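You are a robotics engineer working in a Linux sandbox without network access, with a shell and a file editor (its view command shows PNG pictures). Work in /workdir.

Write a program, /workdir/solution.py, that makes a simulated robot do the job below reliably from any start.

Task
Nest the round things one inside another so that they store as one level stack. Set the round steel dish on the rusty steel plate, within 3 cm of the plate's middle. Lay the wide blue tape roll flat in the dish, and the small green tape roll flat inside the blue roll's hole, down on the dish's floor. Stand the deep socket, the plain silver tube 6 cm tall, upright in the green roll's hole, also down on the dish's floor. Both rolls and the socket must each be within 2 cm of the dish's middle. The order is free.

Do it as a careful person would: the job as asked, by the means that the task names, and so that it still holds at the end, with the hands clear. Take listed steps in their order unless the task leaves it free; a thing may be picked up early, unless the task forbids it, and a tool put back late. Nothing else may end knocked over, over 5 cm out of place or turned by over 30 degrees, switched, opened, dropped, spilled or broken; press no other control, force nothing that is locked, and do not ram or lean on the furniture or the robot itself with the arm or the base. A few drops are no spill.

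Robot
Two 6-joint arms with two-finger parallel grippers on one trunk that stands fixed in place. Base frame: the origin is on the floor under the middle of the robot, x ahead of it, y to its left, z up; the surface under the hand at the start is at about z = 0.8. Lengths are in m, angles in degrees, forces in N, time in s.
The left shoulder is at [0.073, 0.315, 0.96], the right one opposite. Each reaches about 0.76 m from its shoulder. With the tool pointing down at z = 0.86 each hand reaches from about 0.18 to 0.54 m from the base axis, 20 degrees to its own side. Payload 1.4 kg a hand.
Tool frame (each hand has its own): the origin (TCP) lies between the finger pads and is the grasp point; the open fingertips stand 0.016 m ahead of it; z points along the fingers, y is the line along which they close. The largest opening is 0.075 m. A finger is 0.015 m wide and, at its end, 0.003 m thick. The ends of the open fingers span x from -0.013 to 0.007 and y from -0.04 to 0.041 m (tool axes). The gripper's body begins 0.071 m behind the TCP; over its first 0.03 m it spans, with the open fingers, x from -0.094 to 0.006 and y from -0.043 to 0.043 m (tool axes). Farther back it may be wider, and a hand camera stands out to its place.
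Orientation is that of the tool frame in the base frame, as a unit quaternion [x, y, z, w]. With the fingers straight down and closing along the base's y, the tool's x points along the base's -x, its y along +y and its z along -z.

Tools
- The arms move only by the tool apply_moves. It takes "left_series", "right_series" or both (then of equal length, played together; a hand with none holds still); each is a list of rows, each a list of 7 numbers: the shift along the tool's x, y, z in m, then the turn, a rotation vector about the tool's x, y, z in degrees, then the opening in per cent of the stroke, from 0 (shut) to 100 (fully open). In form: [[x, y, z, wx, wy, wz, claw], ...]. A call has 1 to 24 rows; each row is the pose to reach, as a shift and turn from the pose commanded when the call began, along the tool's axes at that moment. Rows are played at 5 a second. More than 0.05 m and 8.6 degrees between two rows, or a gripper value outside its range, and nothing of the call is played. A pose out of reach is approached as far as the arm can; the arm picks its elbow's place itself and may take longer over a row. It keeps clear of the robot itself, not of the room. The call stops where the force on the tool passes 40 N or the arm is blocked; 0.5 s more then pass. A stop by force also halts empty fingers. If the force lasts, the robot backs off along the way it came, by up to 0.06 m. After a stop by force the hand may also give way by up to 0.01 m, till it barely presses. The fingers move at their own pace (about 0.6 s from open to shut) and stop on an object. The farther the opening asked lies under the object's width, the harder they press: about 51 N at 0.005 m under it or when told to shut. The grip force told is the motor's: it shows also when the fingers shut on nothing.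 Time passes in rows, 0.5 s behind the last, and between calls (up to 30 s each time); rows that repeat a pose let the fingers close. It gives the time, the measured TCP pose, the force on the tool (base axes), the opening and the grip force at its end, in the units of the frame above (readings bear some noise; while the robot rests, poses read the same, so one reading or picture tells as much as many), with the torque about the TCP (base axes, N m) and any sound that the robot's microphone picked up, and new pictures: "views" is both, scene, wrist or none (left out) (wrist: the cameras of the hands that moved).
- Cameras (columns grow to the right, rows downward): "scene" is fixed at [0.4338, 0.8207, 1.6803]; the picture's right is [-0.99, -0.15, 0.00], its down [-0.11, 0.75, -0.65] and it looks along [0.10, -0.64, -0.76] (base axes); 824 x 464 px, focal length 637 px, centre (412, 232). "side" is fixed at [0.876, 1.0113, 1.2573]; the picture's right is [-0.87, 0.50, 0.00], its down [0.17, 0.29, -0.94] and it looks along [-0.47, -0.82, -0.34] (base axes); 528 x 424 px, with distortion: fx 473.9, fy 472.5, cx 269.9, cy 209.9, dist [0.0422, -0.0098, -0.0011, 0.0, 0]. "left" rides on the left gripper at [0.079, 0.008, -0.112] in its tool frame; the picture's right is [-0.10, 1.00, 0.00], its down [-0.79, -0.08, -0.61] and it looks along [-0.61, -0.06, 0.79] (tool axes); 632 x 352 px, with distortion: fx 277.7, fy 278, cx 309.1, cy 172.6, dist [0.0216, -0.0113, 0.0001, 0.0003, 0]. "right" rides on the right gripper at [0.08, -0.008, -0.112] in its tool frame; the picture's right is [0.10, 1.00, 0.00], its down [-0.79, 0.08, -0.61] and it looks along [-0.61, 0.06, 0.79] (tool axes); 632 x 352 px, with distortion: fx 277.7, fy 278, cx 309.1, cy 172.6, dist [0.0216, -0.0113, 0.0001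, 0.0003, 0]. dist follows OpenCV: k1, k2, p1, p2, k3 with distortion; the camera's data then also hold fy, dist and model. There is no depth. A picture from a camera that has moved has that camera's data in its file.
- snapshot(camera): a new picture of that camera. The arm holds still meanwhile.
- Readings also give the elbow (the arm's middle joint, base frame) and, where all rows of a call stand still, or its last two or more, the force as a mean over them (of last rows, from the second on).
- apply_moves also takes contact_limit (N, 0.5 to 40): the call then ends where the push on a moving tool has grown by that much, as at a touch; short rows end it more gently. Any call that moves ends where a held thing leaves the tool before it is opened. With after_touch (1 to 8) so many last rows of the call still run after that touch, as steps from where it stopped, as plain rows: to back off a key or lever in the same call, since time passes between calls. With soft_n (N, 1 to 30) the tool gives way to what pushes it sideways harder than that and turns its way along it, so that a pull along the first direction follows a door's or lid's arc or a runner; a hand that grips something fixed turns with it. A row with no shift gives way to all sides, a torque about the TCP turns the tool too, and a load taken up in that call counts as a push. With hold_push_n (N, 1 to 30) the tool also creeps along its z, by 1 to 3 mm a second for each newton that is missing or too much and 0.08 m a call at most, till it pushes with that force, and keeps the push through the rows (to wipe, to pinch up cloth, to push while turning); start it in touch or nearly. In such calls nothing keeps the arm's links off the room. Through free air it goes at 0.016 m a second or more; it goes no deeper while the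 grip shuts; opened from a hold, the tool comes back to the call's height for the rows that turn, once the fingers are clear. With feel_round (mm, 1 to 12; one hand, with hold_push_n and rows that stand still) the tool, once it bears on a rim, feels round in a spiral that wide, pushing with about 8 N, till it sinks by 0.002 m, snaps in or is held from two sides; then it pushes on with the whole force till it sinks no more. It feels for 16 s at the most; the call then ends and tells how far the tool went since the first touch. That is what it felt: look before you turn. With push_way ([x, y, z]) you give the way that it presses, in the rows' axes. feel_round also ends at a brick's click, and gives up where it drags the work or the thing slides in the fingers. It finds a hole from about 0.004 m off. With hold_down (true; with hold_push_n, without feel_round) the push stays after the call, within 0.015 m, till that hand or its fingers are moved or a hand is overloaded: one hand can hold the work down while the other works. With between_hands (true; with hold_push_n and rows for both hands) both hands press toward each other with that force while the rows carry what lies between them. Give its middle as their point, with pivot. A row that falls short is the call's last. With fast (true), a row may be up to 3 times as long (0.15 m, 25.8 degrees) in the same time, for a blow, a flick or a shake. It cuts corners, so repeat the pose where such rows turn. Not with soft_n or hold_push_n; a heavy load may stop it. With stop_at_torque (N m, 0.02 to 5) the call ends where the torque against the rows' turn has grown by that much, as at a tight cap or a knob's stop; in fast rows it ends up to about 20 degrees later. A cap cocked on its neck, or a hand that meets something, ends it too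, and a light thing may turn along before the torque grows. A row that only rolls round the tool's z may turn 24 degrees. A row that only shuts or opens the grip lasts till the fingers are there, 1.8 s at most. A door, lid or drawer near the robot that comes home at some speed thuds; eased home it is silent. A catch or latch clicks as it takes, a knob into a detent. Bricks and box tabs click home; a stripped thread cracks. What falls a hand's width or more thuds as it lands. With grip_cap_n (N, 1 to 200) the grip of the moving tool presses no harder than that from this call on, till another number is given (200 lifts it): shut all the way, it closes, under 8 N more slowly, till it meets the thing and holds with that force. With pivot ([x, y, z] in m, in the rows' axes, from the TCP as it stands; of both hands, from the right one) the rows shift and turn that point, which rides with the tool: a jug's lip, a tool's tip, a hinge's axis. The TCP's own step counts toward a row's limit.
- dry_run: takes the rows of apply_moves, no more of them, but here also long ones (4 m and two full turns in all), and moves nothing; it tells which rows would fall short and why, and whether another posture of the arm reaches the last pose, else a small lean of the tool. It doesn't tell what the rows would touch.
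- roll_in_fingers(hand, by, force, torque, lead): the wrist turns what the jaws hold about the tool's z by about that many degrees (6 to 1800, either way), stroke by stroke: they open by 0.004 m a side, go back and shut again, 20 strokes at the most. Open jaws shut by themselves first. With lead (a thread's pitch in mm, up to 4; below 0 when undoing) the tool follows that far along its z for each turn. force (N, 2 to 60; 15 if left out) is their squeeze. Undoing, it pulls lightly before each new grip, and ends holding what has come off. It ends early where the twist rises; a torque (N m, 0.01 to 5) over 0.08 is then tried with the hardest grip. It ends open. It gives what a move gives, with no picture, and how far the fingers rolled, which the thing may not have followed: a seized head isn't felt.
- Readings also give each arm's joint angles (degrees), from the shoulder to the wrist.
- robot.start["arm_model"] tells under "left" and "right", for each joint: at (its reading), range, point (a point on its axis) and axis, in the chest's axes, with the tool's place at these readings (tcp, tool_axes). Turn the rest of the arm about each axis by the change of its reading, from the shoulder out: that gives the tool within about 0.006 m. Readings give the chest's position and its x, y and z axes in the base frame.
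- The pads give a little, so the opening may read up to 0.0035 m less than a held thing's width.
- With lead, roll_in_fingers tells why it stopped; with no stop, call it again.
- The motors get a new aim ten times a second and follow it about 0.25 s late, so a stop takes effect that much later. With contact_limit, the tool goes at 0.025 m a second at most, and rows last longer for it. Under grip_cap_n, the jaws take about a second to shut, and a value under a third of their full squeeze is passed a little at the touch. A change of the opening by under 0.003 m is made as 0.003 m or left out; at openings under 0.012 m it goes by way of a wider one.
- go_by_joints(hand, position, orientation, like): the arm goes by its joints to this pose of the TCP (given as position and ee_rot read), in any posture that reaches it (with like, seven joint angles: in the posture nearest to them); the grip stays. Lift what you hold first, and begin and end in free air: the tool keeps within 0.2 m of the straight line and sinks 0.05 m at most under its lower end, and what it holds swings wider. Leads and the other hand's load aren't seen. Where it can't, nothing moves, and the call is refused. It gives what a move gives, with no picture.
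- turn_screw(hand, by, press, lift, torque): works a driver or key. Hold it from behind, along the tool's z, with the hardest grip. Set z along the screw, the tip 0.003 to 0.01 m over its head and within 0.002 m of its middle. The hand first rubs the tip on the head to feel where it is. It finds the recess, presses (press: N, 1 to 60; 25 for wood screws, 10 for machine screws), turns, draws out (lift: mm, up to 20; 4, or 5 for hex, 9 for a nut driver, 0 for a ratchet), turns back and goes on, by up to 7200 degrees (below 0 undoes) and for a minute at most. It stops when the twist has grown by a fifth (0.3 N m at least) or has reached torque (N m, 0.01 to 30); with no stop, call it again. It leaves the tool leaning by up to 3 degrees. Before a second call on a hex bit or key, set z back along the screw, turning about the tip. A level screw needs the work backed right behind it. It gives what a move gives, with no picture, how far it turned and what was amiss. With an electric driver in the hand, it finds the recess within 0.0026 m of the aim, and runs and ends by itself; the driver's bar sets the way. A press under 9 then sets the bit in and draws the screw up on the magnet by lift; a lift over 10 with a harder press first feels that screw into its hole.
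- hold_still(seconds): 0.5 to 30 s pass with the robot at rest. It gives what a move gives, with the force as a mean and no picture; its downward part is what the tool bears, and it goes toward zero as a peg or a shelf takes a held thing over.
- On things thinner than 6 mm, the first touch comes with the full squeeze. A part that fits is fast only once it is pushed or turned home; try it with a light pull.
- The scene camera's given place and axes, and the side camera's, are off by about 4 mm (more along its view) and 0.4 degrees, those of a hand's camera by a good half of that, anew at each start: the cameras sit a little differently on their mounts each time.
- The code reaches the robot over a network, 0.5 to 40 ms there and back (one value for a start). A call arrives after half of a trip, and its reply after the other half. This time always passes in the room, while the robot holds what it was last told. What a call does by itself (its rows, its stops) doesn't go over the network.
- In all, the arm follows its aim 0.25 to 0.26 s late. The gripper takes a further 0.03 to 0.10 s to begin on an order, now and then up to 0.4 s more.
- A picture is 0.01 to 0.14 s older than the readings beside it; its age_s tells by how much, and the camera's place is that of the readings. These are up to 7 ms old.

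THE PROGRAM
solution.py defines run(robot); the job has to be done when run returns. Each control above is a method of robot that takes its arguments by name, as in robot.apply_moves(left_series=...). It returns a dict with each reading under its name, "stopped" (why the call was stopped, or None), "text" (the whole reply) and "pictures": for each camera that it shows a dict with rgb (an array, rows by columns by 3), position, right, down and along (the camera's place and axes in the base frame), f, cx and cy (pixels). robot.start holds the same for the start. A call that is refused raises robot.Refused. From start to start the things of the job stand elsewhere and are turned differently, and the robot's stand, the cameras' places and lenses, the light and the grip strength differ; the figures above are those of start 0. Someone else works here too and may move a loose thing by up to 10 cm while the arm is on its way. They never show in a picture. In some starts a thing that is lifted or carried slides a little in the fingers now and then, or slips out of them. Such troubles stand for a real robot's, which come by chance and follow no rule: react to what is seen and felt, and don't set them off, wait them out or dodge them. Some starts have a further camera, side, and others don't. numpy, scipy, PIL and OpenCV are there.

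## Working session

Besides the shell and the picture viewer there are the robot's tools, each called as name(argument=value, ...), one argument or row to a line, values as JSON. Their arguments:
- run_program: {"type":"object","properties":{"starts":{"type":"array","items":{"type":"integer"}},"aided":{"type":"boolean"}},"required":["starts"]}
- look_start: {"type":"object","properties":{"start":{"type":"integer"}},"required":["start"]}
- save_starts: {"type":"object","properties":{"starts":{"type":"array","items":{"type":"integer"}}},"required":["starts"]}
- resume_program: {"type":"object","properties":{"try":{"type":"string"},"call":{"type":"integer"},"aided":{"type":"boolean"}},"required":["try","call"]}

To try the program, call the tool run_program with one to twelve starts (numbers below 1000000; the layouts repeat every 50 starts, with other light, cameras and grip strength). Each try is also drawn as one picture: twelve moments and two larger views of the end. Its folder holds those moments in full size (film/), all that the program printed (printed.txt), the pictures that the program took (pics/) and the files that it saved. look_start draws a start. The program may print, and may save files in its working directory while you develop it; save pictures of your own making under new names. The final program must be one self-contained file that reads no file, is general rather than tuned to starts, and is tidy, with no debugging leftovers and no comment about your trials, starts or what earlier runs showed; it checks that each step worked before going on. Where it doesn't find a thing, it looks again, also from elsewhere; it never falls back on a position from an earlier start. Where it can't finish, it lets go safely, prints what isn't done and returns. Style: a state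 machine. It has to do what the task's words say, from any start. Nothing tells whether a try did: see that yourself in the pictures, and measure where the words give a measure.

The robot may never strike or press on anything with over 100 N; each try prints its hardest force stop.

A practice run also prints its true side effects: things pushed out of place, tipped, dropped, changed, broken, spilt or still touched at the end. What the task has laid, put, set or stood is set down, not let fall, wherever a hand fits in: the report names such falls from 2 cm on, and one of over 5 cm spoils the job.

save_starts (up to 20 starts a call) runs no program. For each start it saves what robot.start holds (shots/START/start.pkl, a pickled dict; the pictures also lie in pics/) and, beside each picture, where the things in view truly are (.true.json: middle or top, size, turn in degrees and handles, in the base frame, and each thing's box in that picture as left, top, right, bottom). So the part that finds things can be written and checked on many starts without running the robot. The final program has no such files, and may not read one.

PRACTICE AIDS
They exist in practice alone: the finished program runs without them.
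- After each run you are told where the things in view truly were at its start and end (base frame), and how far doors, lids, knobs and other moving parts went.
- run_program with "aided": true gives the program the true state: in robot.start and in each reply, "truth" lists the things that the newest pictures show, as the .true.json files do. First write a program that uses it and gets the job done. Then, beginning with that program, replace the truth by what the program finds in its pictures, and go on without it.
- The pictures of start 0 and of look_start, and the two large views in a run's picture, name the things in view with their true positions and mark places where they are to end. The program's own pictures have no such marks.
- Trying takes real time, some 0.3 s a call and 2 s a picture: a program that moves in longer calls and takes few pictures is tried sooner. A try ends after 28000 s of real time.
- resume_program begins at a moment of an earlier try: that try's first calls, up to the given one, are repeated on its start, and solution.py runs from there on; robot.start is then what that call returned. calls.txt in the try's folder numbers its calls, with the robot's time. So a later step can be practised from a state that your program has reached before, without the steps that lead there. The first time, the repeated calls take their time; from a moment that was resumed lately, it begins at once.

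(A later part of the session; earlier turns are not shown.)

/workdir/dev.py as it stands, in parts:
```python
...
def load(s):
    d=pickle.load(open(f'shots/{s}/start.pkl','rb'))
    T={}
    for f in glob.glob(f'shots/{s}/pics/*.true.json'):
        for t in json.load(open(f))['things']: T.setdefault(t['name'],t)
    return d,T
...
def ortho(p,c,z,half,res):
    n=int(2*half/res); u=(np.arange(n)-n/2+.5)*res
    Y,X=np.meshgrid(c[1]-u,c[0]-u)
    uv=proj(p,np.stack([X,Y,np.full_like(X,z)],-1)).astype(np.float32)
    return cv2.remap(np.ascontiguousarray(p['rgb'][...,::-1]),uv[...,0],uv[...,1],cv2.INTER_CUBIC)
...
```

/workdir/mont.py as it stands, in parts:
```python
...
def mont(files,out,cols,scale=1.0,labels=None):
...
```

```bash
cd /workdir && cat src/e_job.py && cat devhooks.py && cat watchdog.py lg.sh fv.py
```

```text
# ---------------------------------------------------------------- the job

ORDER = (DISH, GREEN, BLUE, SOCKET)
NEST = {DISH: PLATE, GREEN: DISH, BLUE: GREEN, SOCKET: GREEN}
SEAT = {DISH: TABLE + PLATE.height, **dict.fromkeys(ORDER[1:], TABLE + PLATE.height + DISH.floor)}
SHELF = TABLE + 0.164    # what the things in the box stand on
PARKED = np.array([-30, -18, 120, 58, 90, 0.0])
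OTHER_HAND = Round("other hand", 0.14, 0.0, 0.4)
ROUNDS = 12              # of planning for each thing


class State(Enum):
    SURVEY = auto()
    CHOOSE = auto()
    PLAN = auto()
    DRAG = auto()
    GRASP = auto()
    PLACE = auto()
    CHECK = auto()
    RECOVER = auto()
    FINISH = auto()
    END = auto()


@dataclass
class Transfer:
    cost: float
    arm: Arm
    grasp: Grasp
    pick: np.ndarray    # the turn about the thing's axis at which it is taken
    spot: np.ndarray = None    # where it is set down for a new grasp, if not in its nest


class Job:
    def __init__(self, robot):
        self.robot = robot
        self.arms = [Arm(robot, side) for side in ("left", "right")]
        self.furniture = {}
        self.edge = 0.2     # the bench's near edge, till it is seen
        self.poses = {}     # of the things, as last measured
        self.seen_by = {}
        self.nested = []
        self.rounds = dict.fromkeys(ORDER, 0)
        self.setbacks = 0
        self.thing = self.transfer = None

    def run(self):
        state = State.SURVEY
        while state is not State.END:
            try:
                state = getattr(self, state.name.lower())()
            except (Setback, self.robot.Refused) as trouble:
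                print(f"{state.name.lower()}: {trouble}")
                state = State.RECOVER

    # ---- what stands where

    def standing(self, *without):
        things = [entry for entry in {**self.furniture, **self.poses}.items() if entry[0] not in without]
        return things + [entry for arm in self.arms for entry in arm.held() if entry[0] not in without]

    def obstacles(self, arm, *without):
        other, = (candidate for candidate in self.arms if candidate is not arm)
        return [(BENCH, shift(self.edge + BENCH.length / 2, 0, 0)), (STAND, shift(-0.04, 0, 0)),
                (CLUTTER, self.furniture[CARTON] @ shift((CARTON.length - CLUTTER.length) / 2, 0, 0)),
                (OTHER_HAND, shift(*other.frames(PARKED)[4][:2, 3], 0.9)),
                *self.standing(*without, *(shape for shape, _ in arm.held()))]

    def boxed(self, pose):
        return CARTON.distance(carry(inverse(self.furniture[CARTON]), pose[:3, 3])) < 0

    def seat(self, shape):
        return shift(*self.poses[NEST[shape]][:2, 3], SEAT[shape])

    def fixed_views(self):
        return [View(self.robot.snapshot(camera=name)["pictures"][name])
                for name in ("scene", "side") if name in self.robot.start["pictures"]]

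    # ---- looking

    def haunts(self, shape):
        """Where a thing may rest: the height, and the middle and half size of the area."""
        yield TABLE, np.array([self.edge + 0.3, 0.05]), np.array([0.33, 0.55])
        if shape is SOCKET:
            yield SHELF, self.furniture[CARTON][:2, 3] - [0.09, 0], np.array([0.1, 0.16])
        support = PLATE if shape is DISH else DISH
        if shape is not PLATE and support in self.poses and (shape is DISH or DISH in self.nested):
            yield SEAT[shape], self.poses[support][:2, 3], np.array([0.07, 0.07])

    def verify(self, shape, guess, view):
        found = fit(shape, guess, [view], self.standing(shape), RESTING)
        return found if found.share > 0.75 and found.shown > 0.25 else None

    def search(self, shape, view, near=None, reach=0.15):
        """The best match for a thing in a view, anywhere or near a point."""
        best, merit = None, 0
        for base, middle, half in self.haunts(shape):
            low, high = middle - half, middle + half
            if near is not None:
                low, high = np.maximum(low, near[:2] - reach), np.minimum(high, near[:2] + reach)
            if (low < high).all():
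                area = np.c_[low - shape.reach, high + shape.reach]
                for score, guess in propose(shape, view, area, base, self.standing(shape)):
                    found = self.verify(shape, guess, view)
                    if found and score * found.share ** 2 > merit:
                        best, merit = found, score * found.share ** 2
        return best

    def sight(self, shape, view, near):
        """Measures a thing in a view of the working hand; tells whether it is there."""
        found = shape in self.poses and self.verify(shape, self.poses[shape], view)
        found = found or self.search(shape, view, near)
        if not found and shape in self.poses:
            askew = fit_widely(shape, self.poses[shape], [view], self.standing(shape), LOOSE)
            found = askew.share > 0.8 and askew.shown > 0.4 and askew
        if found:
            self.poses[shape], self.seen_by[shape] = found.pose, self.arm
        return bool(found)

    def lookouts(self, arm, point, size):
        """Postures for a look at a point, the best first and each well apart from those before."""
        swing, tilt, distance = (axis.ravel() for axis in np.meshgrid(
            np.arange(-45, 46, 15), np.arange(0, 71, 10), 0.17 + size + np.array([0, 0.04, 0.1])))
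        tools = viewpoints(point, arm.heading(point) + swing, tilt, distance)
        joints = arm.joints_for(tools)
        costs = arm.strain(joints) + (tilt / 25) ** 2 + 12 * distance
        eyes = []
        for k in np.argsort(costs)[:np.isfinite(costs).sum()]:
            eye = carry(tools[k], CAMERA)
            hidden = any(shape.hides(carry(inverse(pose), [point]), carry(inverse(pose), eye), 0.003)[0]
                         for shape, pose in self.furniture.items())
            if not hidden and all(np.linalg.norm(eye - other) > 0.08 for other in eyes) \
                    and arm.clearance(joints[k], self.obstacles(arm), STROKE) > 0.025:
                eyes.append(eye)
                yield joints[k]

    def clues(self, shape):
        """Points to look at for a thing: where it was, where the fixed cameras have it, then all over."""
        top = [0, 0, shape.height]
        if shape in self.poses:
            yield carry(self.poses[shape], top), 2
            del self.poses[shape]
        if not self.arm.load:
            self.park(self.arm)
        for view in self.fixed_views():
            found = self.search(shape, view)
            if found:
                self.poses[shape] = found.pose
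                yield carry(found.pose, top), 2
                del self.poses[shape]
        if shape is SOCKET:
            for y in (0.1, -0.05):
                yield carry(self.furniture[CARTON], [-0.11, y, CARTON.height + 0.015]), 1
        for x, y in ((0.15, 0.3), (0.42, 0.3), (0.15, 0.1), (0.15, -0.1), (0.15, -0.3), (0.15, 0.5)):
            yield np.array([self.edge + x, y, TABLE + 0.02]), 1

    def locate(self, shape, arm=None):
        """Looks for a thing with a hand's camera till it is found."""
        for point, looks in self.clues(shape):
            self.take_up(arm or self.arms[int(point[1] < -0.08 and point[2] < SHELF)])
            for posture in itertools.islice(self.lookouts(self.arm, point, shape.reach), looks):
                self.go(posture, STROKE)
                if self.sight(shape, self.arm.view(), point):
                    return
        raise Setback(f"the {shape.name} is not to be found")

    # ---- moving

    def go(self, posture, opening=None):
        if opening is not None and not self.arm.load:
            self.arm.opening = opening
        self.arm.travel(posture, self.obstacles(self.arm))

    def park(self, arm):
        if np.abs(arm.joints - PARKED).max() > 5:
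            arm.travel(PARKED, self.obstacles(arm))

    def take_up(self, arm):
        """Makes an arm the working one and has the other out of its way."""
        self.arm = arm
        for other in self.arms:
            if other is not arm:
                self.park(other)

    def calibrate(self, arm, middle):
        """Looks at the bench from several sides and corrects the arm's readings by its grain."""
        self.take_up(arm)
        pictures, postures = [], []
        for x, y, swing, tilt in ((0.15, 0.14, 0, 10), (0.15, 0.06, -40, 0), (0.17, 0.06, -35, 30), (0.18, 0.02, 0, 35),
                                  (0.17, 0, 35, 30), (0.15, 0, 40, 0), (0.15, -0.04, 0, 0), (0.15, -0.14, 0, 15)):
            for back in (0, 0.04, 0.08):
                point = np.array([self.edge + x - back / 2, middle - arm.sign * (y - back), TABLE])
                posture = arm.joints_for(viewpoints(point, arm.heading(point) - arm.sign * swing, tilt, 0.25))
                if np.isfinite(arm.strain(posture)) and arm.clearance(posture, self.obstacles(arm), STROKE) > 0.03:
                    self.go(posture, STROKE)
                    pictures.append(arm.picture())
                    postures.append(arm.joints)
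                    break
        arm.find_fingers(pictures)
        views = [arm.view(*entry) for entry in zip(pictures, postures)]
        grains = [grain(view, self.standing()) for view in views]
        matches = {(i, j): match(grains[i], grains[j]) for i, j in itertools.combinations(range(len(views)), 2)}
        if sum(len(pairs) > 0 for pairs in matches.values()) < 4:
            raise Setback(f"the {arm.side} hand sees too little of the bench")
        marks = arm.calibrate(np.array(postures), np.array([view.eye for view in views]), matches)
        return marks, [arm.view(*entry) for entry in zip(pictures, postures)]

    # ---- the states

    def survey(self):
        for arm in self.arms:
            arm.anchor()
            arm.follow([np.r_[arm.joints[0], PARKED[1:]], PARKED])
        views = self.fixed_views()
        score, carton = find_carton(views)
        self.furniture = {CARTON: carton}
        left, right = self.arms
        glance = right.picture(), right.joints
        pail = find_pail([views[0], right.view(*glance)], self.standing())
        self.furniture[PAIL] = shift(0.09 * unit((right.base - pail[:3, 3]) * [1, 1, 0])) @ pail
        self.edge = carton[0, 3] - CARTON.length / 2 - 0.3
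        for shape in (BLUE, GREEN, DISH, PLATE, SOCKET):
            for view in views:
                found = self.search(shape, view)
                if found:
                    self.poses[shape] = found.pose
                    break
        self.marks, close = self.calibrate(right, -0.12)
        self.furniture[PAIL] = find_pail([views[0], right.view(*glance), *close[:2]], self.standing(PAIL))
        self.marks, close = self.calibrate(left, 0.2)
        return State.CHOOSE

    def choose(self):
        waiting = [shape for shape in ORDER if shape not in self.nested]
        if not waiting:
            return State.FINISH
        self.thing = waiting[0]
        return State.PLAN

    def transfers(self, arm, pose):
        """The grasps that an arm can have on the thing at a pose, each with its cost and turn."""
        solids = self.obstacles(arm, self.thing, *self.nested)
        for grasp in rim_grasps(pose) if self.thing is SOCKET and self.boxed(pose) else grasps(self.thing):
            cost, pick = best_turn(arm, pose, grasp, grasp.exit, solids)
            if np.isfinite(cost):
                yield cost + grasp.cost, grasp, pick

    def direct(self, pose):
        """The best transfer of the thing from a pose into its nest."""
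        ways = []
        for arm in self.arms:
            solids = self.obstacles(arm, self.thing, PLATE, *self.nested)
            for cost, grasp, pick in self.transfers(arm, pose):
                more, _ = best_turn(arm, self.seat(self.thing), grasp, HOVER * UP, solids)
                if np.isfinite(more):
                    ways.append(Transfer(cost + more, arm, grasp, pick))
        return min(ways, key=lambda way: way.cost, default=None)

    def free_spots(self):
        """Places on the bench that leave room round the thing."""
        x, y = np.meshgrid(self.edge + self.thing.outer + np.arange(0.045, 0.3, 0.03), np.arange(-0.3, 0.46, 0.05))
        spots = np.c_[x.ravel(), y.ravel(), np.full(x.size, TABLE)]
        room = np.min([shape.distance(carry(inverse(pose), spots)) for shape, pose in self.standing(self.thing)], 0)
        return shift(spots[room > self.thing.outer + 0.05])

    def staged(self, pose):
        """The best transfer of the thing to a spot from which it can be put into its nest."""
        ways = []
        for arm in self.arms:
            solids = self.obstacles(arm, self.thing)
            for cost, grasp, pick in sorted(self.transfers(arm, pose), key=lambda way: way[0])[:3]:
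                for spot in self.free_spots():
                    more, _ = best_turn(arm, spot, grasp, HOVER * UP, solids)
                    risk = 0.1 / (spot[0, 3] - self.edge) + 3 * apart(spot, pose)
                    ways.append(Transfer(cost + more + risk, arm, grasp, pick, spot))
        ways = sorted((way for way in ways if np.isfinite(way.cost)), key=lambda way: way.cost)
        return next((way for way in ways[:40] if self.direct(way.spot)), None)

    def plan(self):
        thing, nest = self.thing, NEST[self.thing]
        self.rounds[thing] += 1
        if self.rounds[thing] > ROUNDS:
            return State.FINISH
        for shape in (nest, thing):
            if shape not in self.seen_by or shape not in self.poses:
                self.locate(shape)
        pose = self.poses[thing]
        self.transfer = None if self.boxed(pose) else self.direct(pose)
        self.transfer = self.transfer or self.staged(pose)
        if self.transfer:
            self.take_up(self.transfer.arm)
            if self.transfer.spot is None and self.seen_by[nest] is not self.arm:
                self.locate(nest, self.arm)
            return State.GRASP
        if thing is SOCKET:
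            del self.poses[thing]
            raise Setback("no grasp fits the socket")
        return State.DRAG

    def drag(self):
        """Hooks the shut fingers into the thing and draws it to where it can be grasped."""
        thing, pose = self.thing, self.poses[self.thing]
        ways = []
        for arm in self.arms:
            heading = arm.heading(pose[:3, 3])
            swing, tilt, roll = (axis.ravel() for axis in np.meshgrid(
                np.arange(-30, 31, 10), np.arange(25, 66, 5), np.arange(-75, 76, 15)))
            hooks = (turn("z", heading + swing) @ shift(0.025 - thing.inner, 0, thing.height - 0.01)
                     @ aimed(0, tilt, roll) @ shift(0.001, 0, -0.016))
            solids = self.obstacles(arm, thing)
            joints = arm.joints_for(shift(pose[:3, 3]) @ hooks)
            clear = np.isfinite(arm.strain(joints))
            clear[clear] = arm.clearance(joints[clear], solids, 0.0) > 0.004
            for k in np.flatnonzero(clear):
                ways.append((arm.strain(joints[k]) + (tilt[k] / 25) ** 2, arm, hooks[k], heading + swing[k]))
        for _, arm, hook, heading in sorted(ways, key=lambda way: way[0])[:30]:
            for length, veer in itertools.product((0.08, 0.12, 0.16, 0.2), (0, -20, 20)):
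                pull = carry(turn("z", heading + veer), [-length, 0, 0])
                path = shift(pose[:3, 3] + np.linspace(0, 1, 5)[:, None] * pull)
                joints = arm.joints_for(np.concatenate([path @ hook, raised(path[[0, -1]], 0.03) @ hook]))
                room = min(shape.distance(carry(inverse(place), path[1:, :3, 3])).min() for shape, place in self.standing(thing))
                if np.isfinite(arm.strain(joints)).all() and room > thing.outer + 0.01 \
                        and arm.clearance(joints, self.obstacles(arm, thing), 0.0).min() > 0.003 \
                        and self.direct(shift(-0.25 * pull) @ path[-1]):
                    return self.pull(arm, hook, pull)
        del self.poses[thing]
        raise Setback(f"the {thing.name} is out of reach")

    def pull(self, arm, hook, way):
        self.take_up(arm)
        pose = self.poses[self.thing]
        self.go(arm.joints_for(raised(shift(pose[:3, 3]) @ hook, 0.03)), 0.0)
        if not self.confirm(pose):
            return State.PLAN
        tool = shift(self.poses[self.thing][:3, 3]) @ hook
        arm.settle(raised(tool, 0.016))
        arm.glide(tool)
        for part in (0.33, 0.67, 1):
            arm.glide(shift(part * way) @ tool)
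        arm.glide(shift(0.96 * way + 0.035 * UP) @ tool)
        self.poses[self.thing] = shift(way) @ self.poses[self.thing]
        self.locate(self.thing, arm)
        return State.PLAN

    def confirm(self, pose):
        """Measures the thing from close by; tells whether it is still about where the plan has it."""
        if not self.sight(self.thing, self.arm.view(), pose[:3, 3]):
            self.locate(self.thing)
            return False
        change = difference(self.poses[self.thing], pose)
        return np.linalg.norm(change[:3]) < 0.015 and np.linalg.norm(change[3:]) < 10

    def grasp(self):
        thing, arm, grasp = self.thing, self.arm, self.transfer.grasp
        hold, pose = self.transfer.pick @ grasp.tool, self.poses[thing]
        self.go(arm.joints_for(shift(grasp.exit) @ pose @ hold), grasp.opening)
        if not self.boxed(pose) and not self.confirm(pose):
            return State.PLAN
        tool = self.poses[thing] @ hold
        arm.settle(shift(0.5 * grasp.exit) @ tool)
        arm.glide(tool)
        arm.settle(tool, 0.0015)
        if arm.miss(tool) > 0.006:
            raise Setback(f"the fingers do not get round the {thing.name}")
        arm.grip(0.0)
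        if abs(arm.width - grasp.width) > 0.006:
            raise Setback(f"the fingers closed to {arm.width} m, not on the {thing.name}")
        arm.load = thing, inverse(hold)
        del self.poses[thing]
        arm.glide(shift(grasp.exit) @ arm.tool)
        arm.settle(shift(grasp.exit) @ tool, 0.006, (1, 1, 1))
        self.inspect(arm.view())
        return State.PLACE

    def inspect(self, view):
        """Measures how the thing lies in the fingers."""
        arm = self.arm
        (thing, pose), = arm.held()
        spread = np.kron(np.eye(2), arm.tool[:3, :3]) * [0.003, 0.001, 0.003, 4, 5, 3]
        found = fit_widely(thing, pose, [view], [], spread, carry(arm.tool, PAD))
        if found.share > 0.65:
            arm.load = thing, inverse(arm.tool) @ found.pose

    def goal(self):
        return self.seat(self.thing) if self.transfer.spot is None else self.transfer.spot

    def bearing(self, goal):
        """The cost and the turn at which the held thing is best set down at a goal."""
        arm = self.arm
        solids = self.obstacles(arm, *((PLATE, *self.nested) if goal[2, 3] > TABLE else ()))
        return best_turn(arm, raised(goal, 0.003), replace(self.transfer.grasp, tool=inverse(arm.load[1])), HOVER * UP, solids)

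    def place(self):
        thing, arm, nest = self.thing, self.arm, NEST[self.thing]
        cost, put = self.bearing(self.goal())
        if not np.isfinite(cost):
            raise Setback(f"the {thing.name} cannot be set down as it is held")

        def tool(height):
            return raised(self.goal(), height) @ put @ inverse(arm.load[1])

        self.go(arm.joints_for(tool(HOVER)))
        for height in (HOVER, 0.028):
            arm.settle(tool(height), 0.003)
            view = arm.view()
            self.inspect(view)
            if self.transfer.spot is None:
                found = fit(nest, self.poses[nest], [view], self.standing(nest), RESTING)
                if found.shown > 0.15 and found.share < 0.5:
                    arm.glide(tool(HOVER))
                    self.locate(nest, arm)
                    raise Setback(f"the {nest.name} was not where it had been")
                if found.shown > 0.25 and found.share > 0.75:
                    self.poses[nest] = found.pose
        if thing is not DISH:
            arm.settle(tool(0.024), 0.0012, (1, 1, 0.3))
        arm.glide(tool(0.005), 0.006)
        arm.settle(tool(0.005), 0.002, (1, 1, 0))
        arm.glide(tool(-0.002), 0.004, free=False)
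        if arm.tool[2, 3] > tool(0.009)[2, 3]:
            raise Setback(f"the {thing.name} does not go down")
        self.let_go(self.transfer.grasp.release)
        return State.CHECK

    def let_go(self, opening):
        arm = self.arm
        arm.relax()
        (thing, pose), = arm.held()
        arm.grip(opening)
        arm.load, self.poses[thing] = None, pose
        arm.glide(raised(arm.tool, HOVER), 0.008)

    def check(self):
        thing = self.thing
        self.locate(thing, self.arm)
        pose = self.poses[thing]
        if self.transfer.spot is None and apart(pose, self.seat(thing)) < 0.015 and slope(pose) < 5 \
                and abs(pose[2, 3] - SEAT[thing]) < 0.006:
            self.nested.append(thing)
        return State.CHOOSE

    def recover(self):
        arm = self.arm
        self.setbacks += 1
        if self.setbacks > 6 or CARTON not in self.furniture:
            return State.END
        if arm.load and arm.width < self.transfer.grasp.width - 0.004:
            (thing, pose), = arm.held()
            arm.load, self.poses[thing] = None, shift(*pose[:2, 3], TABLE)
        if not arm.load:
            self.seen_by.pop(self.thing, None)
            arm.grip(max(arm.opening, self.transfer.grasp.opening if self.transfer else 0))
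        if arm.clearance(arm.joints, self.obstacles(arm)) < 0.008:
            arm.glide(raised(arm.tool, HOVER))
        return State.PLACE if arm.load else State.CHOOSE

    def finish(self):
        for arm in self.arms:
            self.park(arm)
        return State.END


def run(robot):
    Job(robot).run()

# ======== dev hooks
import time as _time, pickle as _pk, traceback as _tb
np.set_printoptions(precision=1,suppress=True,linewidth=200)
_T0=_time.time();_S={'t':0,'n':0,'pic':0,'truth':{}};_FITS=[]
_NAMES={'steel plate':PLATE,'steel parts dish':DISH,'masking tape':BLUE,'insulating tape':GREEN,'deep socket':SOCKET}
_LOG=open('log.txt','w')
def _p(*a): print(f"[{_S['n']} t{_S['t']:.0f} r{_time.time()-_T0:.0f}]",*a,flush=True,file=_LOG)
_print=print
def print(*a,**k):
    if 'file' not in k: _p('!!',*a)
    _print(*a,**k)
def _truth(d):
    for t in d.get('truth') or []:
        if t['name'] in _NAMES: _S['truth'][_NAMES[t['name']]]=t
class _Robot:
    def __init__(s,r): s.r=r;s.start=r.start;s.Refused=r.Refused;_truth(r.start)
    def __getattr__(s,k):
        def call(**kw):
            d=getattr(s.r,k)(**kw);_S['n']+=1;_S['t']=d.get('t',_S['t']);_truth(d)
            for p in (d.get('pictures') or {}).values(): p['id']=_S['n']
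            if d.get('stopped'): _p('STOP',d['stopped'])
            return d
        return call
def _wrap(cls,name,after=None,before=None):
    f=getattr(cls,name)
    def g(s,*a,**k):
        if before: before(s,*a,**k)
        r=f(s,*a,**k)
        if after: after(s,r,*a,**k)
        return r
    setattr(cls,name,g)
for _st in State:
    if _st is not State.END: _wrap(Job,_st.name.lower(),before=lambda s,n=_st.name:_p('==',n,s.thing.name if s.thing else ''))
def _tilt(T): return round(float(np.degrees(np.arccos(np.clip(-T[2,2],-1,1)))))
def _plan(s,r):
    t=s.transfer
    if t: _p('plan',t.arm.side,'cost %.1f'%t.cost,'tilt',_tilt(t.grasp.tool),'spot',None if t.spot is None else t.spot[:2,3]*1000,'q',t.arm.joints_for(s.poses[s.thing]@t.pick@t.grasp.tool))
_wrap(Job,'plan',_plan)
_wrap(Job,'calibrate',lambda s,r,arm,m:_p('cal',arm.side,'marks',len(r[0]),'views',len(r[1]),'err',arm.errors*np.r_[[1000]*3,[1]*10],'mount',difference(arm.mount,np.eye(4))[:3]*1000,'edge %.0f marks'%(s.edge*1000),np.percentile(r[0][:,0],[0,.5,2])*1000))
def _gl(s,r,tool,*a,**k):
    if VERBOSE: _p('  glide',s.side,tool[:3,3]*1000,'err',difference(s.tool,tool)*np.r_[[1000]*3,[1]*3],'sag',s.sag)
_wrap(Arm,'glide',_gl)
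_wrap(Arm,'settle',lambda s,r,tool,*a:_p('  settled',tool[:3,3]*1000,'err',difference(s.tool,tool)*np.r_[[1000]*3,[1]*3]))
_wrap(Arm,'grip',lambda s,r,o:_p('  grip',o,'width',s.width))
_wrap(Arm,'travel',lambda s,r,g,*a:_p('  travel',s.side,s.tool[:3,3]*1000,'tilt',_tilt(s.tool),'dq',s.joints-g))
_fit=fit
_fitw=fit_widely
def fit(*a):
    r=_fit(*a)
    return r if _S.get('wide') else _note(r,'fit',*a)
def fit_widely(*a):
    _S['wide']=1;r=_fitw(*a);_S['wide']=0
    return _note(r,'wide',*a)
def _note(r,kind,shape,guess,views,solids,spread,*a):
    if isinstance(shape,Fingers): return r
    c=carry(r.pose,[0,0,shape.height/2]);t=_S['truth'].get(shape);pid=[v.picture.get('id',0) for v in views]
    _p('    '+kind,shape.name,pid,'at',r.pose[:3,3]*1000,'slope %.1f share %.2f shown %.2f'%(slope(r.pose),r.share,r.shown),'moved',(r.pose[:3,3]-guess[:3,3])*1000,*(('TRUE err',(c-t['centre'])*1000,t['tilt']) if t else ()))
    _FITS.append(dict(kind=kind,args=a,name=shape.name,guess=guess,spread=spread,pose=r.pose,share=r.share,shown=r.shown,truth=t,solids=[(s.name,p) for s,p in solids],
        views=[dict(id=v.picture.get('id',0),pose=v.pose,free=np.packbits(v.free>0),cam={k:x for k,x in v.picture.items() if k!='rgb'}) for v in views]))
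    for v in views: _PICS.setdefault((v.picture.get('id',0),v.picture['rgb'].shape),v.picture['rgb'])
    return r
_wrap(Job,'survey',lambda s,r:_p('furniture',{k.name:v[:2,3]*1000 for k,v in s.furniture.items()}))
_PLAY=[];_CAL=[]
_wrap(Arm,'play',lambda s,r,aims:_PLAY[-1].update(q1=s.joints),lambda s,aims:_PLAY.append(dict(side=s.side,q0=s.joints,a0=s.aim,aims=np.array(aims),sag=s.sag,load=s.load and s.load[0].name,n=_S['n'])))
_wrap(Arm,'view',lambda s,r,picture=None,joints=None:(_CAL.append((s.side,r.picture['id'],s.joints if joints is None else joints,s.width,{k:x for k,x in r.picture.items() if k!='rgb'},dict(_S['truth']))),_PICS.setdefault((r.picture['id'],r.picture['rgb'].shape),r.picture['rgb'])))
_PICS={};VERBOSE=False
_run=run
def run(robot):
    try: _run(_Robot(robot))
    except Exception: print(_tb.format_exc())
    _pk.dump((_PLAY,[(*c[:5],{k.name:v for k,v in c[5].items()}) for c in _CAL]),open('play.pkl','wb'))
    _LOG.close();_pk.dump((_FITS,{k:cv2.imencode('.png',v)[1] for k,v in _PICS.items()}),open('fits.pkl','wb'))
import os as _os, threading as _th
_t=_th.Timer(900,lambda:(print('WATCHDOG',flush=True),_os._exit(3)));_t.daemon=True;_t.start()
#!/bin/bash
# lg.sh RUN_startS [from] [to]: brief log (no search fits with poor share)
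f=$(ls -d /workdir/runs/$1*|head -1)/log.txt
awk -v a=${2:-0} -v b=${3:-99999} '{n=substr($1,2)+0; if(n>=a&&n<=b)print}' $f | sed -e 's/ r[0-9]*\]/]/' -e 's/  */ /g' -e 's/\[ /[/g' -e 's/steel //;s/rusty //;s/ roll//' | cut -c1-190
"""fv.py run id,id,... : draw logged fits on their pictures"""
from dev import *
import core as C,sys
SH={s.name:s for s in vars(C).values() if isinstance(s,(C.Round,C.Block))}
def loadfits(run):
    F,P=pickle.load(open(run+'/fits.pkl','rb'));return F,{k[0]:cv2.imdecode(v,1) for k,v in P.items()}
def mkview(v,P):
    V=C.View(dict(v['cam'],rgb=P[v['id']]));V.pose=v['pose'];V.free=np.unpackbits(v['free'])[:V.free.size].reshape(V.free.shape).astype(np.float32);return V
def draw(im,V,sh,pose,col,sc,sol=()):
    for e in sh.outline(C.carry(C.inverse(pose),V.eye)):
        if not len(e.points): continue
        p=C.carry(pose,e.points);k=V.sees(p,sol)&V.sees(p,[(sh,pose)],-.001)
        for u in V.project(p[k]): cv2.circle(im,tuple((((u+.5)*sc-.5)*16).astype(int)),14,col,-1,cv2.LINE_AA,4)
def base(V,sc): return cv2.resize(np.ascontiguousarray((255*(V.picture['rgb'][...,::-1]/255.)**.8).astype(np.uint8)),None,fx=sc,fy=sc,interpolation=cv2.INTER_CUBIC)
if __name__=='__main__':
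    run=glob.glob(f'runs/{sys.argv[1]}*')[0] if not os.path.isdir('runs/'+sys.argv[1]) else 'runs/'+sys.argv[1]
    F,P=loadfits(run);ids=[int(x) for x in sys.argv[2].split(',')];sc=float(sys.argv[3]) if len(sys.argv)>3 else 1.25;ims=[]
    for i in ids:
        im=None
        for f in F:
            for v in f['views']:
                if v['id']!=i: continue
                V=mkview(v,P);im=base(V,sc) if im is None else im
                draw(im,V,SH[f['name']],f['pose'],(0,255,0) if f['share']>.7 else (0,0,255),sc,[(SH[n],p) for n,p in f['solids']])
        ims.append(im if im is not None else np.zeros((9,9,3),np.uint8))
    mont(ims,'v/a.png',2,1,ids)
```

View /workdir/start0/pics/000_scene.png

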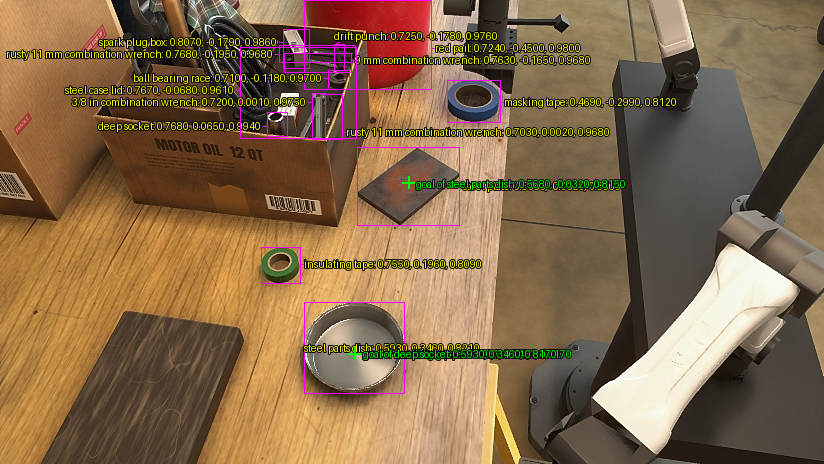

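```bash
cd /workdir && ls runs && cat dev.py mont.py && cat src_ctx2/c_arm.py | grep -n "def " && ls runs/008* | head -30
```

```text
003_start1
004_start0
004_start13
004_start3
004_start4
005_start1
006_start1
007_start1
007_start3
008_start1
008_start3
009_start0
009_start1
009_start10
009_start23
009_start25
009_start5
import json,pickle,glob,os,cv2
import numpy as np
from mont import mont
def load(s):
    d=pickle.load(open(f'shots/{s}/start.pkl','rb'))
    T={}
    for f in glob.glob(f'shots/{s}/pics/*.true.json'):
        for t in json.load(open(f))['things']: T.setdefault(t['name'],t)
    return d,T
def proj(p,P):
    R=np.array([p['right'],p['down'],p['along']]); q=(np.asarray(P,float)-np.array(p['position']))@R.T
    x=q[...,0]/q[...,2];y=q[...,1]/q[...,2]
    if 'dist' in p:
        k1,k2,p1,p2,k3=p['dist'];r2=x*x+y*y;s=1+k1*r2+k2*r2*r2
        x,y=x*s+2*p1*x*y+p2*(r2+2*x*x),y*s+p1*(r2+2*y*y)+2*p2*x*y
    return np.stack([p['f']*x+p['cx'],p.get('fy',p['f'])*y+p['cy']],-1)
def ortho(p,c,z,half,res):
    n=int(2*half/res); u=(np.arange(n)-n/2+.5)*res
    Y,X=np.meshgrid(c[1]-u,c[0]-u)
    uv=proj(p,np.stack([X,Y,np.full_like(X,z)],-1)).astype(np.float32)
    return cv2.remap(np.ascontiguousarray(p['rgb'][...,::-1]),uv[...,0],uv[...,1],cv2.INTER_CUBIC)
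def circ(c,r,z,n=90):
    a=np.linspace(0,2*np.pi,n); return np.stack([c[0]+r*np.cos(a),c[1]+r*np.sin(a),np.full(n,z)],-1)
def drawc(im,p,P,col,sc=1):
    q=(P-np.array(p['position']))@np.array(p['along'])
    if q.min()<0.02: return
    uv=proj(p,P)
    if np.abs(uv).max()>3000: return
    cv2.polylines(im,[(((uv+.5)*sc-.5)*16).astype(np.int32)],False,col,1,cv2.LINE_AA,4)
def rect(t,z):
    a=np.radians(t['yaw']);R=np.array([[np.cos(a),-np.sin(a)],[np.sin(a),np.cos(a)]])
    q=np.array([[1,1],[1,-1],[-1,-1],[-1,1],[1,1]])*[.085,.055]@R.T+t['centre'][:2]
    return np.c_[q,np.full(5,z)]
def overlay(p,T,sc=1):
    im=cv2.resize(np.ascontiguousarray(p['rgb'][...,::-1]),None,fx=sc,fy=sc,interpolation=cv2.INTER_CUBIC)
    for n,r,z in [('steel parts dish',.074,.842),('masking tape',.056,.825),('insulating tape',.031,.819),('deep socket',.0125,1.024)]:
        drawc(im,p,circ(T[n]['centre'],r,z),(0,255,255),sc)
    drawc(im,p,rect(T['steel plate'],.812),(0,255,255),sc)
    return im
def pic(f):
    p=json.load(open(f[:-3]+'json'));p['rgb']=cv2.imread(f)[...,::-1].copy();return p
import cv2,sys,numpy as np
def mont(files,out,cols,scale=1.0,labels=None):
    ims=[]
    for i,f in enumerate(files):
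        im=cv2.imread(f) if isinstance(f,str) else f.copy()
        if im is None: im=np.zeros((100,100,3),np.uint8)
        im=cv2.resize(im,None,fx=scale,fy=scale,interpolation=cv2.INTER_AREA if scale<1 else cv2.INTER_CUBIC)
        if labels is not None: cv2.putText(im,str(labels[i]),(4,18),0,0.6,(0,255,255),2)
        ims.append(im)
    h=max(i.shape[0] for i in ims);w=max(i.shape[1] for i in ims)
    rows=(len(ims)+cols-1)//cols
    M=np.zeros((rows*h,cols*w,3),np.uint8)
    for k,i in enumerate(ims): M[k//cols*h:k//cols*h+i.shape[0],k%cols*w:k%cols*w+i.shape[1]]=i
    cv2.imwrite(out,M)
20:    def __init__(self, side):
26:    def frames(self, joints):
36:    def forward(self, joints):
39:    def backward(self, poses):
57:    def offsets(joints, errors):
61:    def hand(self, joints, errors):
64:    def correction(self, joints, errors):
68:    def tool_at(self, joints):
71:    def joints_for(self, tools):
75:    def heading(self, point):
79:    def strain(joints):
85:    def calibrate(self, postures, eyes, matches):
91:        def spots(state):
96:        def gaps(state):
112:    def __init__(self, robot, side):
121:    def read(self, reply):
130:    def tool(self):
133:    def held(self):
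136:    def picture(self):
139:    def view(self, picture=None, joints=None):
147:    def find_fingers(self, pictures):
155:    def balls(self, joints, opening):
165:    def clearance(self, joints, solids, opening=None):
169:    def play(self, aims):
180:    def anchor(self):
188:    def grip(self, opening):
192:    def relax(self):
197:    def follow(self, postures, step=0.03, free=True):
220:    def miss(self, tool, weights=(1, 1, 1)):
223:    def glide(self, tool, step=0.012, free=True):
232:    def settle(self, tool, within=0.0015, weights=(1, 1, 0.5)):
237:    def travel(self, goal, solids):
runs/008_start1:
calls.txt
film
film.png
fits.pkl
log.txt
pics
play.pkl
printed.txt
solution.py

runs/008_start3:
calls.txt
film
film.png
fits.pkl
log.txt
pics
play.pkl
printed.txt
solution.py
```

```bash
cd /workdir && ./lg.sh 008_start1 | grep -v "share 0.[0-5]" | sed -n 12,75p | cut -c1-150; python3 - <<'E'
from dev import *
ims=[]
for s in (0,3,25):
    d,T=load(s);c=np.array(T['deep socket']['centre'])
    p=d['pictures']['scene'];im=ortho(p,(c[0],c[1]+.3),.84,.45,.002)
    n=im.shape[0]
    def px(x,y): return int(n/2-(y-.3)/.002),int(n/2-x/.002)
    cv2.rectangle(im,px(0,.265),px(.9,.465),(0,255,255),1);ims.append(im)
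mont(ims,'v/a.png',3)
E
```

```text
[14 t34] travel right [431.4 -170.6 871.4] tilt 35 dq [-0. -0.1 0.1 0.1 -0. -0.3]
[16 t38] travel right [427. -101. 878.5] tilt 30 dq [-0.2 0.3 -0.3 0.1 -0.2 0. ]
[18 t42] travel right [456.7 -108.5 910.9] tilt 0 dq [0.2 0.3 -0.7 0.2 0.1 -0. ]
[20 t45] travel right [437.7 -18.1 896.7] tilt 15 dq [-0.2 -0.1 0.5 -0. -0.3 0.1]
[21 t45] cal right marks 296 views 7 err [5.3 2.7 5.2 -0.9 -0. 2.5 -0.1 -0.7 0.6 4.4 0.9 0. 1.5] mount [-1.6 -2.6 -3.3] edge 338 marks [320. 325.8 326
[23 t58] travel right [235.2 -404.7 971.7] tilt 16 dq [0.1 -0.7 0.6 -0.4 0.2 -0.1]
[24 t61] travel left [438.1 335.7 902. ] tilt 10 dq [-0.2 0.4 -0.3 -0.2 -0.5 -0.3]
[26 t65] travel left [462.7 284.3 910.5] tilt 1 dq [-0.1 0.3 -0.3 0.7 -0.1 0. ]
[29 t72] travel left [384.4 104. 879.2] tilt 30 dq [0. -0.3 0.4 -0.3 0. -0.1]
[31 t76] travel left [458.4 185.4 910.7] tilt 0 dq [0. 0.4 -0.7 0.5 0.3 -0. ]
[33 t79] travel left [455.7 169.9 910.4] tilt 0 dq [0. 0.5 -0.7 0.6 -0.1 0.3]
[35 t81] travel left [434.1 89.2 895.8] tilt 15 dq [-0. -0.2 1. -1. -0.4 -0.3]
[36 t81] cal left marks 172 views 6 err [1.7 3.4 -8.3 0.2 -0.7 -2.2 -0. 0.1 1.3 -0.2 -1.3 0. 0.1] mount [2.2 -3.4 -0.2] edge 338 marks [328.9 336.5 33
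[36 t81] furniture {'cardboard box': array([828., -69.]), 'red pail': array([648., -456.])}
[36 t81] == CHOOSE 
[36 t81] == PLAN dish
[37 t85] travel left [394.1 25.3 932.5] tilt 10 dq [-0.1 -0.3 0.5 -0.1 0.1 -0.1]
[38 t85] fit plate [38] at [433.8 -21.4 801.5] slope 0.7 share 0.87 shown 0.90 moved [-10.5 -3.4 1.7] TRUE err [-5.3 -6.4 1.5] 0
[39 t88] travel left [368.2 250.2 958.9] tilt 10 dq [0.1 -0.1 -0.2 0.1 0.5 0.4]
[40 t88] fit dish [40] at [414.2 241.4 802.6] slope 0.2 share 0.96 shown 0.98 moved [-13.4 1.5 2.2] TRUE err [-8.8 -1.6 2.6] 0
[40 t88] plan left cost 2.4 tilt 22 spot None q [-8.6 13.7 124.2 22.5 80.7 18.1]
[40 t88] == GRASP dish
[41 t92] travel left [380. 304.7 885.6] tilt 22 dq [0. -0. -0. -0.1 0. -0.3]
[42 t92] fit dish [42] at [408.7 242. 802.2] slope 0.2 share 0.95 shown 0.64 moved [-5.5 0.6 -0.4] TRUE err [-14.4 -0.9 2.2] 0
[43 t93] settled [373.7 304.9 862.2] err [-0.8 -0.1 -1.4 -0.2 0.5 -0. ]
[45 t96] settled [373.7 304.9 839.7] err [1. -0. 0.5 0.1 0.1 0.2]
[46 t97] grip 0.0 width 0.0046
[48 t100] settled [373.7 304.9 884.7] err [0.1 4.5 -1. 1.6 0.5 0.2]
[49 t100] wide dish [49] at [408.5 249. 837.4] slope 4.0 share 0.78 shown 0.60 moved [-0.1 1.3 -6.8] TRUE err [-11.4 -3.4 0.4] 4
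[49 t100] == PLACE dish
[50 t106] travel left [425.2 52.5 894.9] tilt 22 dq [-0. 0.4 0.2 0.9 -0.2 0. ]
[51 t107] settled [429.5 50.8 898.9] err [0.2 1.7 -2.8 0.7 0.1 0.3]
[52 t107] wide dish [52] at [433.3 -18.1 854.3] slope 1.0 share 0.91 shown 0.60 moved [-1.1 1.1 0.9] TRUE err [-11.6 -3.4 3.3] 3
[52 t107] fit plate [52] at [429.2 -20.5 801.5] slope 0.7 share 1.00 shown 0.23 moved [-4.6 0.9 -0. ] TRUE err [-9.8 -5.5 1.5] 0
[53 t108] settled [429.8 49.9 880.7] err [-0.2 1.8 -1.4 0.7 -0.2 0.1]
[54 t108] wide dish [54] at [433.5 -18.4 838.1] slope 0.8 share 0.90 shown 0.61 moved [-0.3 0.7 0.3] TRUE err [-13.5 -3.7 3.1] 2
[54 t108] fit plate [54] at [426.5 -20.9 801.5] slope 0.7 share 1.00 shown 0.24 moved [-7.3 0.6 -0. ] TRUE err [-12.6 -5.8 1.5] 0
[55 t110] settled [429.7 49.2 857.2] err [-0.3 0.9 0. 0.3 0.1 -0.1]
[58 t114] grip 0.02 width 0.0205
[59 t117] == CHECK dish
[60 t120] travel left [373.8 31. 959.7] tilt 20 dq [0. -0.1 0.1 -0.1 0.2 0.2]
[61 t120] fit dish [61] at [438.4 -22.4 816.2] slope 1.3 share 0.92 shown 0.86 moved [3.5 -0.9 1.6] TRUE err [-10.6 -2.9 4.2] 0
[61 t120] == CHOOSE dish
[61 t120] == PLAN green
[62 t124] travel left [547.8 216.4 918.4] tilt 20 dq [-0. -0.4 0.7 -0.4 -0.2 -0.4]
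[63 t124] fit green [63] at [612.7 202.3 799.7] slope 0.3 share 0.96 shown 1.00 moved [-12.4 -0.6 -0. ] TRUE err [-8.3 -2.7 0.2] 0
[63 t124] plan left cost 6.5 tilt 25 spot None q [10. 61.6 48.9 43.7 89.4 -6.7]
[63 t124] == GRASP green
[64 t126] travel left [610.6 203.4 862.4] tilt 26 dq [-0. 0.6 -0.8 -0.3 0. 0.2]
[65 t126] fit green [65] at [611.3 202.5 800.1] slope 0.5 share 0.95 shown 1.00 moved [-1.4 0.2 0.3] TRUE err [-9.7 -2.5 0.6] 0
[70 t132] settled [605.7 204.1 841.1] err [0.3 -0. 3.7 -0. 0. 0.2]
[72 t135] settled [605.7 204.1 818.6] err [-0.9 0.6 0.6 0.2 0.3 -0.1]
[73 t136] grip 0.0 width 0.0604
[74 t138] settled [605.7 204.1 863.6] err [-1.7 0.1 -2.4 -0.1 0.9 -0.2]
[75 t138] wide green [75] at [609.2 203.3 841.9] slope 0.6 share 0.98 shown 0.87 moved [-0.1 0.7 -0.7] TRUE err [-9.7 -1.6 1.4] 1
[75 t138] == PLACE green
[77 t145] travel left [433.7 -20.7 890.6] tilt 25 dq [0.1 -0.1 0.2 -0.3 -0.1 0.1]
[77 t145] settled [434. -19.5 890.3] err [-0.2 -1.2 0.3 -0.3 -0.1 -0.1]
[78 t145] wide green [78] at [437.8 -24. 871.2] slope 0.3 share 1.00 shown 0.87 moved [-0.4 -0.3 -0.1] TRUE err [-12.2 -1.9 1.7] 1
[78 t145] fit dish [78] at [437.2 -21.7 814.5] slope 0.8 share 0.99 shown 0.49 moved [-1.3 0.7 -1.7] TRUE err [-11.9 -2.4 2.5] 0
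[79 t146] settled [433.1 -18.4 873.4] err [-1.5 -0.5 -0. -0.2 0. -0. ]
[80 t146] wide green [80] at [435.7 -22.5 854.1] slope 0.3 share 0.90 shown 0.88 moved [0.1 -0.3 0.1] TRUE err [-12.3 -1.5 2.6] 1
[80 t146] fit dish [80] at [436.6 -20.9 814.7] slope 0.8 share 0.95 shown 0.61 moved [-0.5 0.7 0.2] TRUE err [-12.4 -1.7 2.7] 0
[82 t149] settled [432.6 -17.4 869.4] err [0.7 0.7 -0.1 -0.1 -0. 0.1]
```

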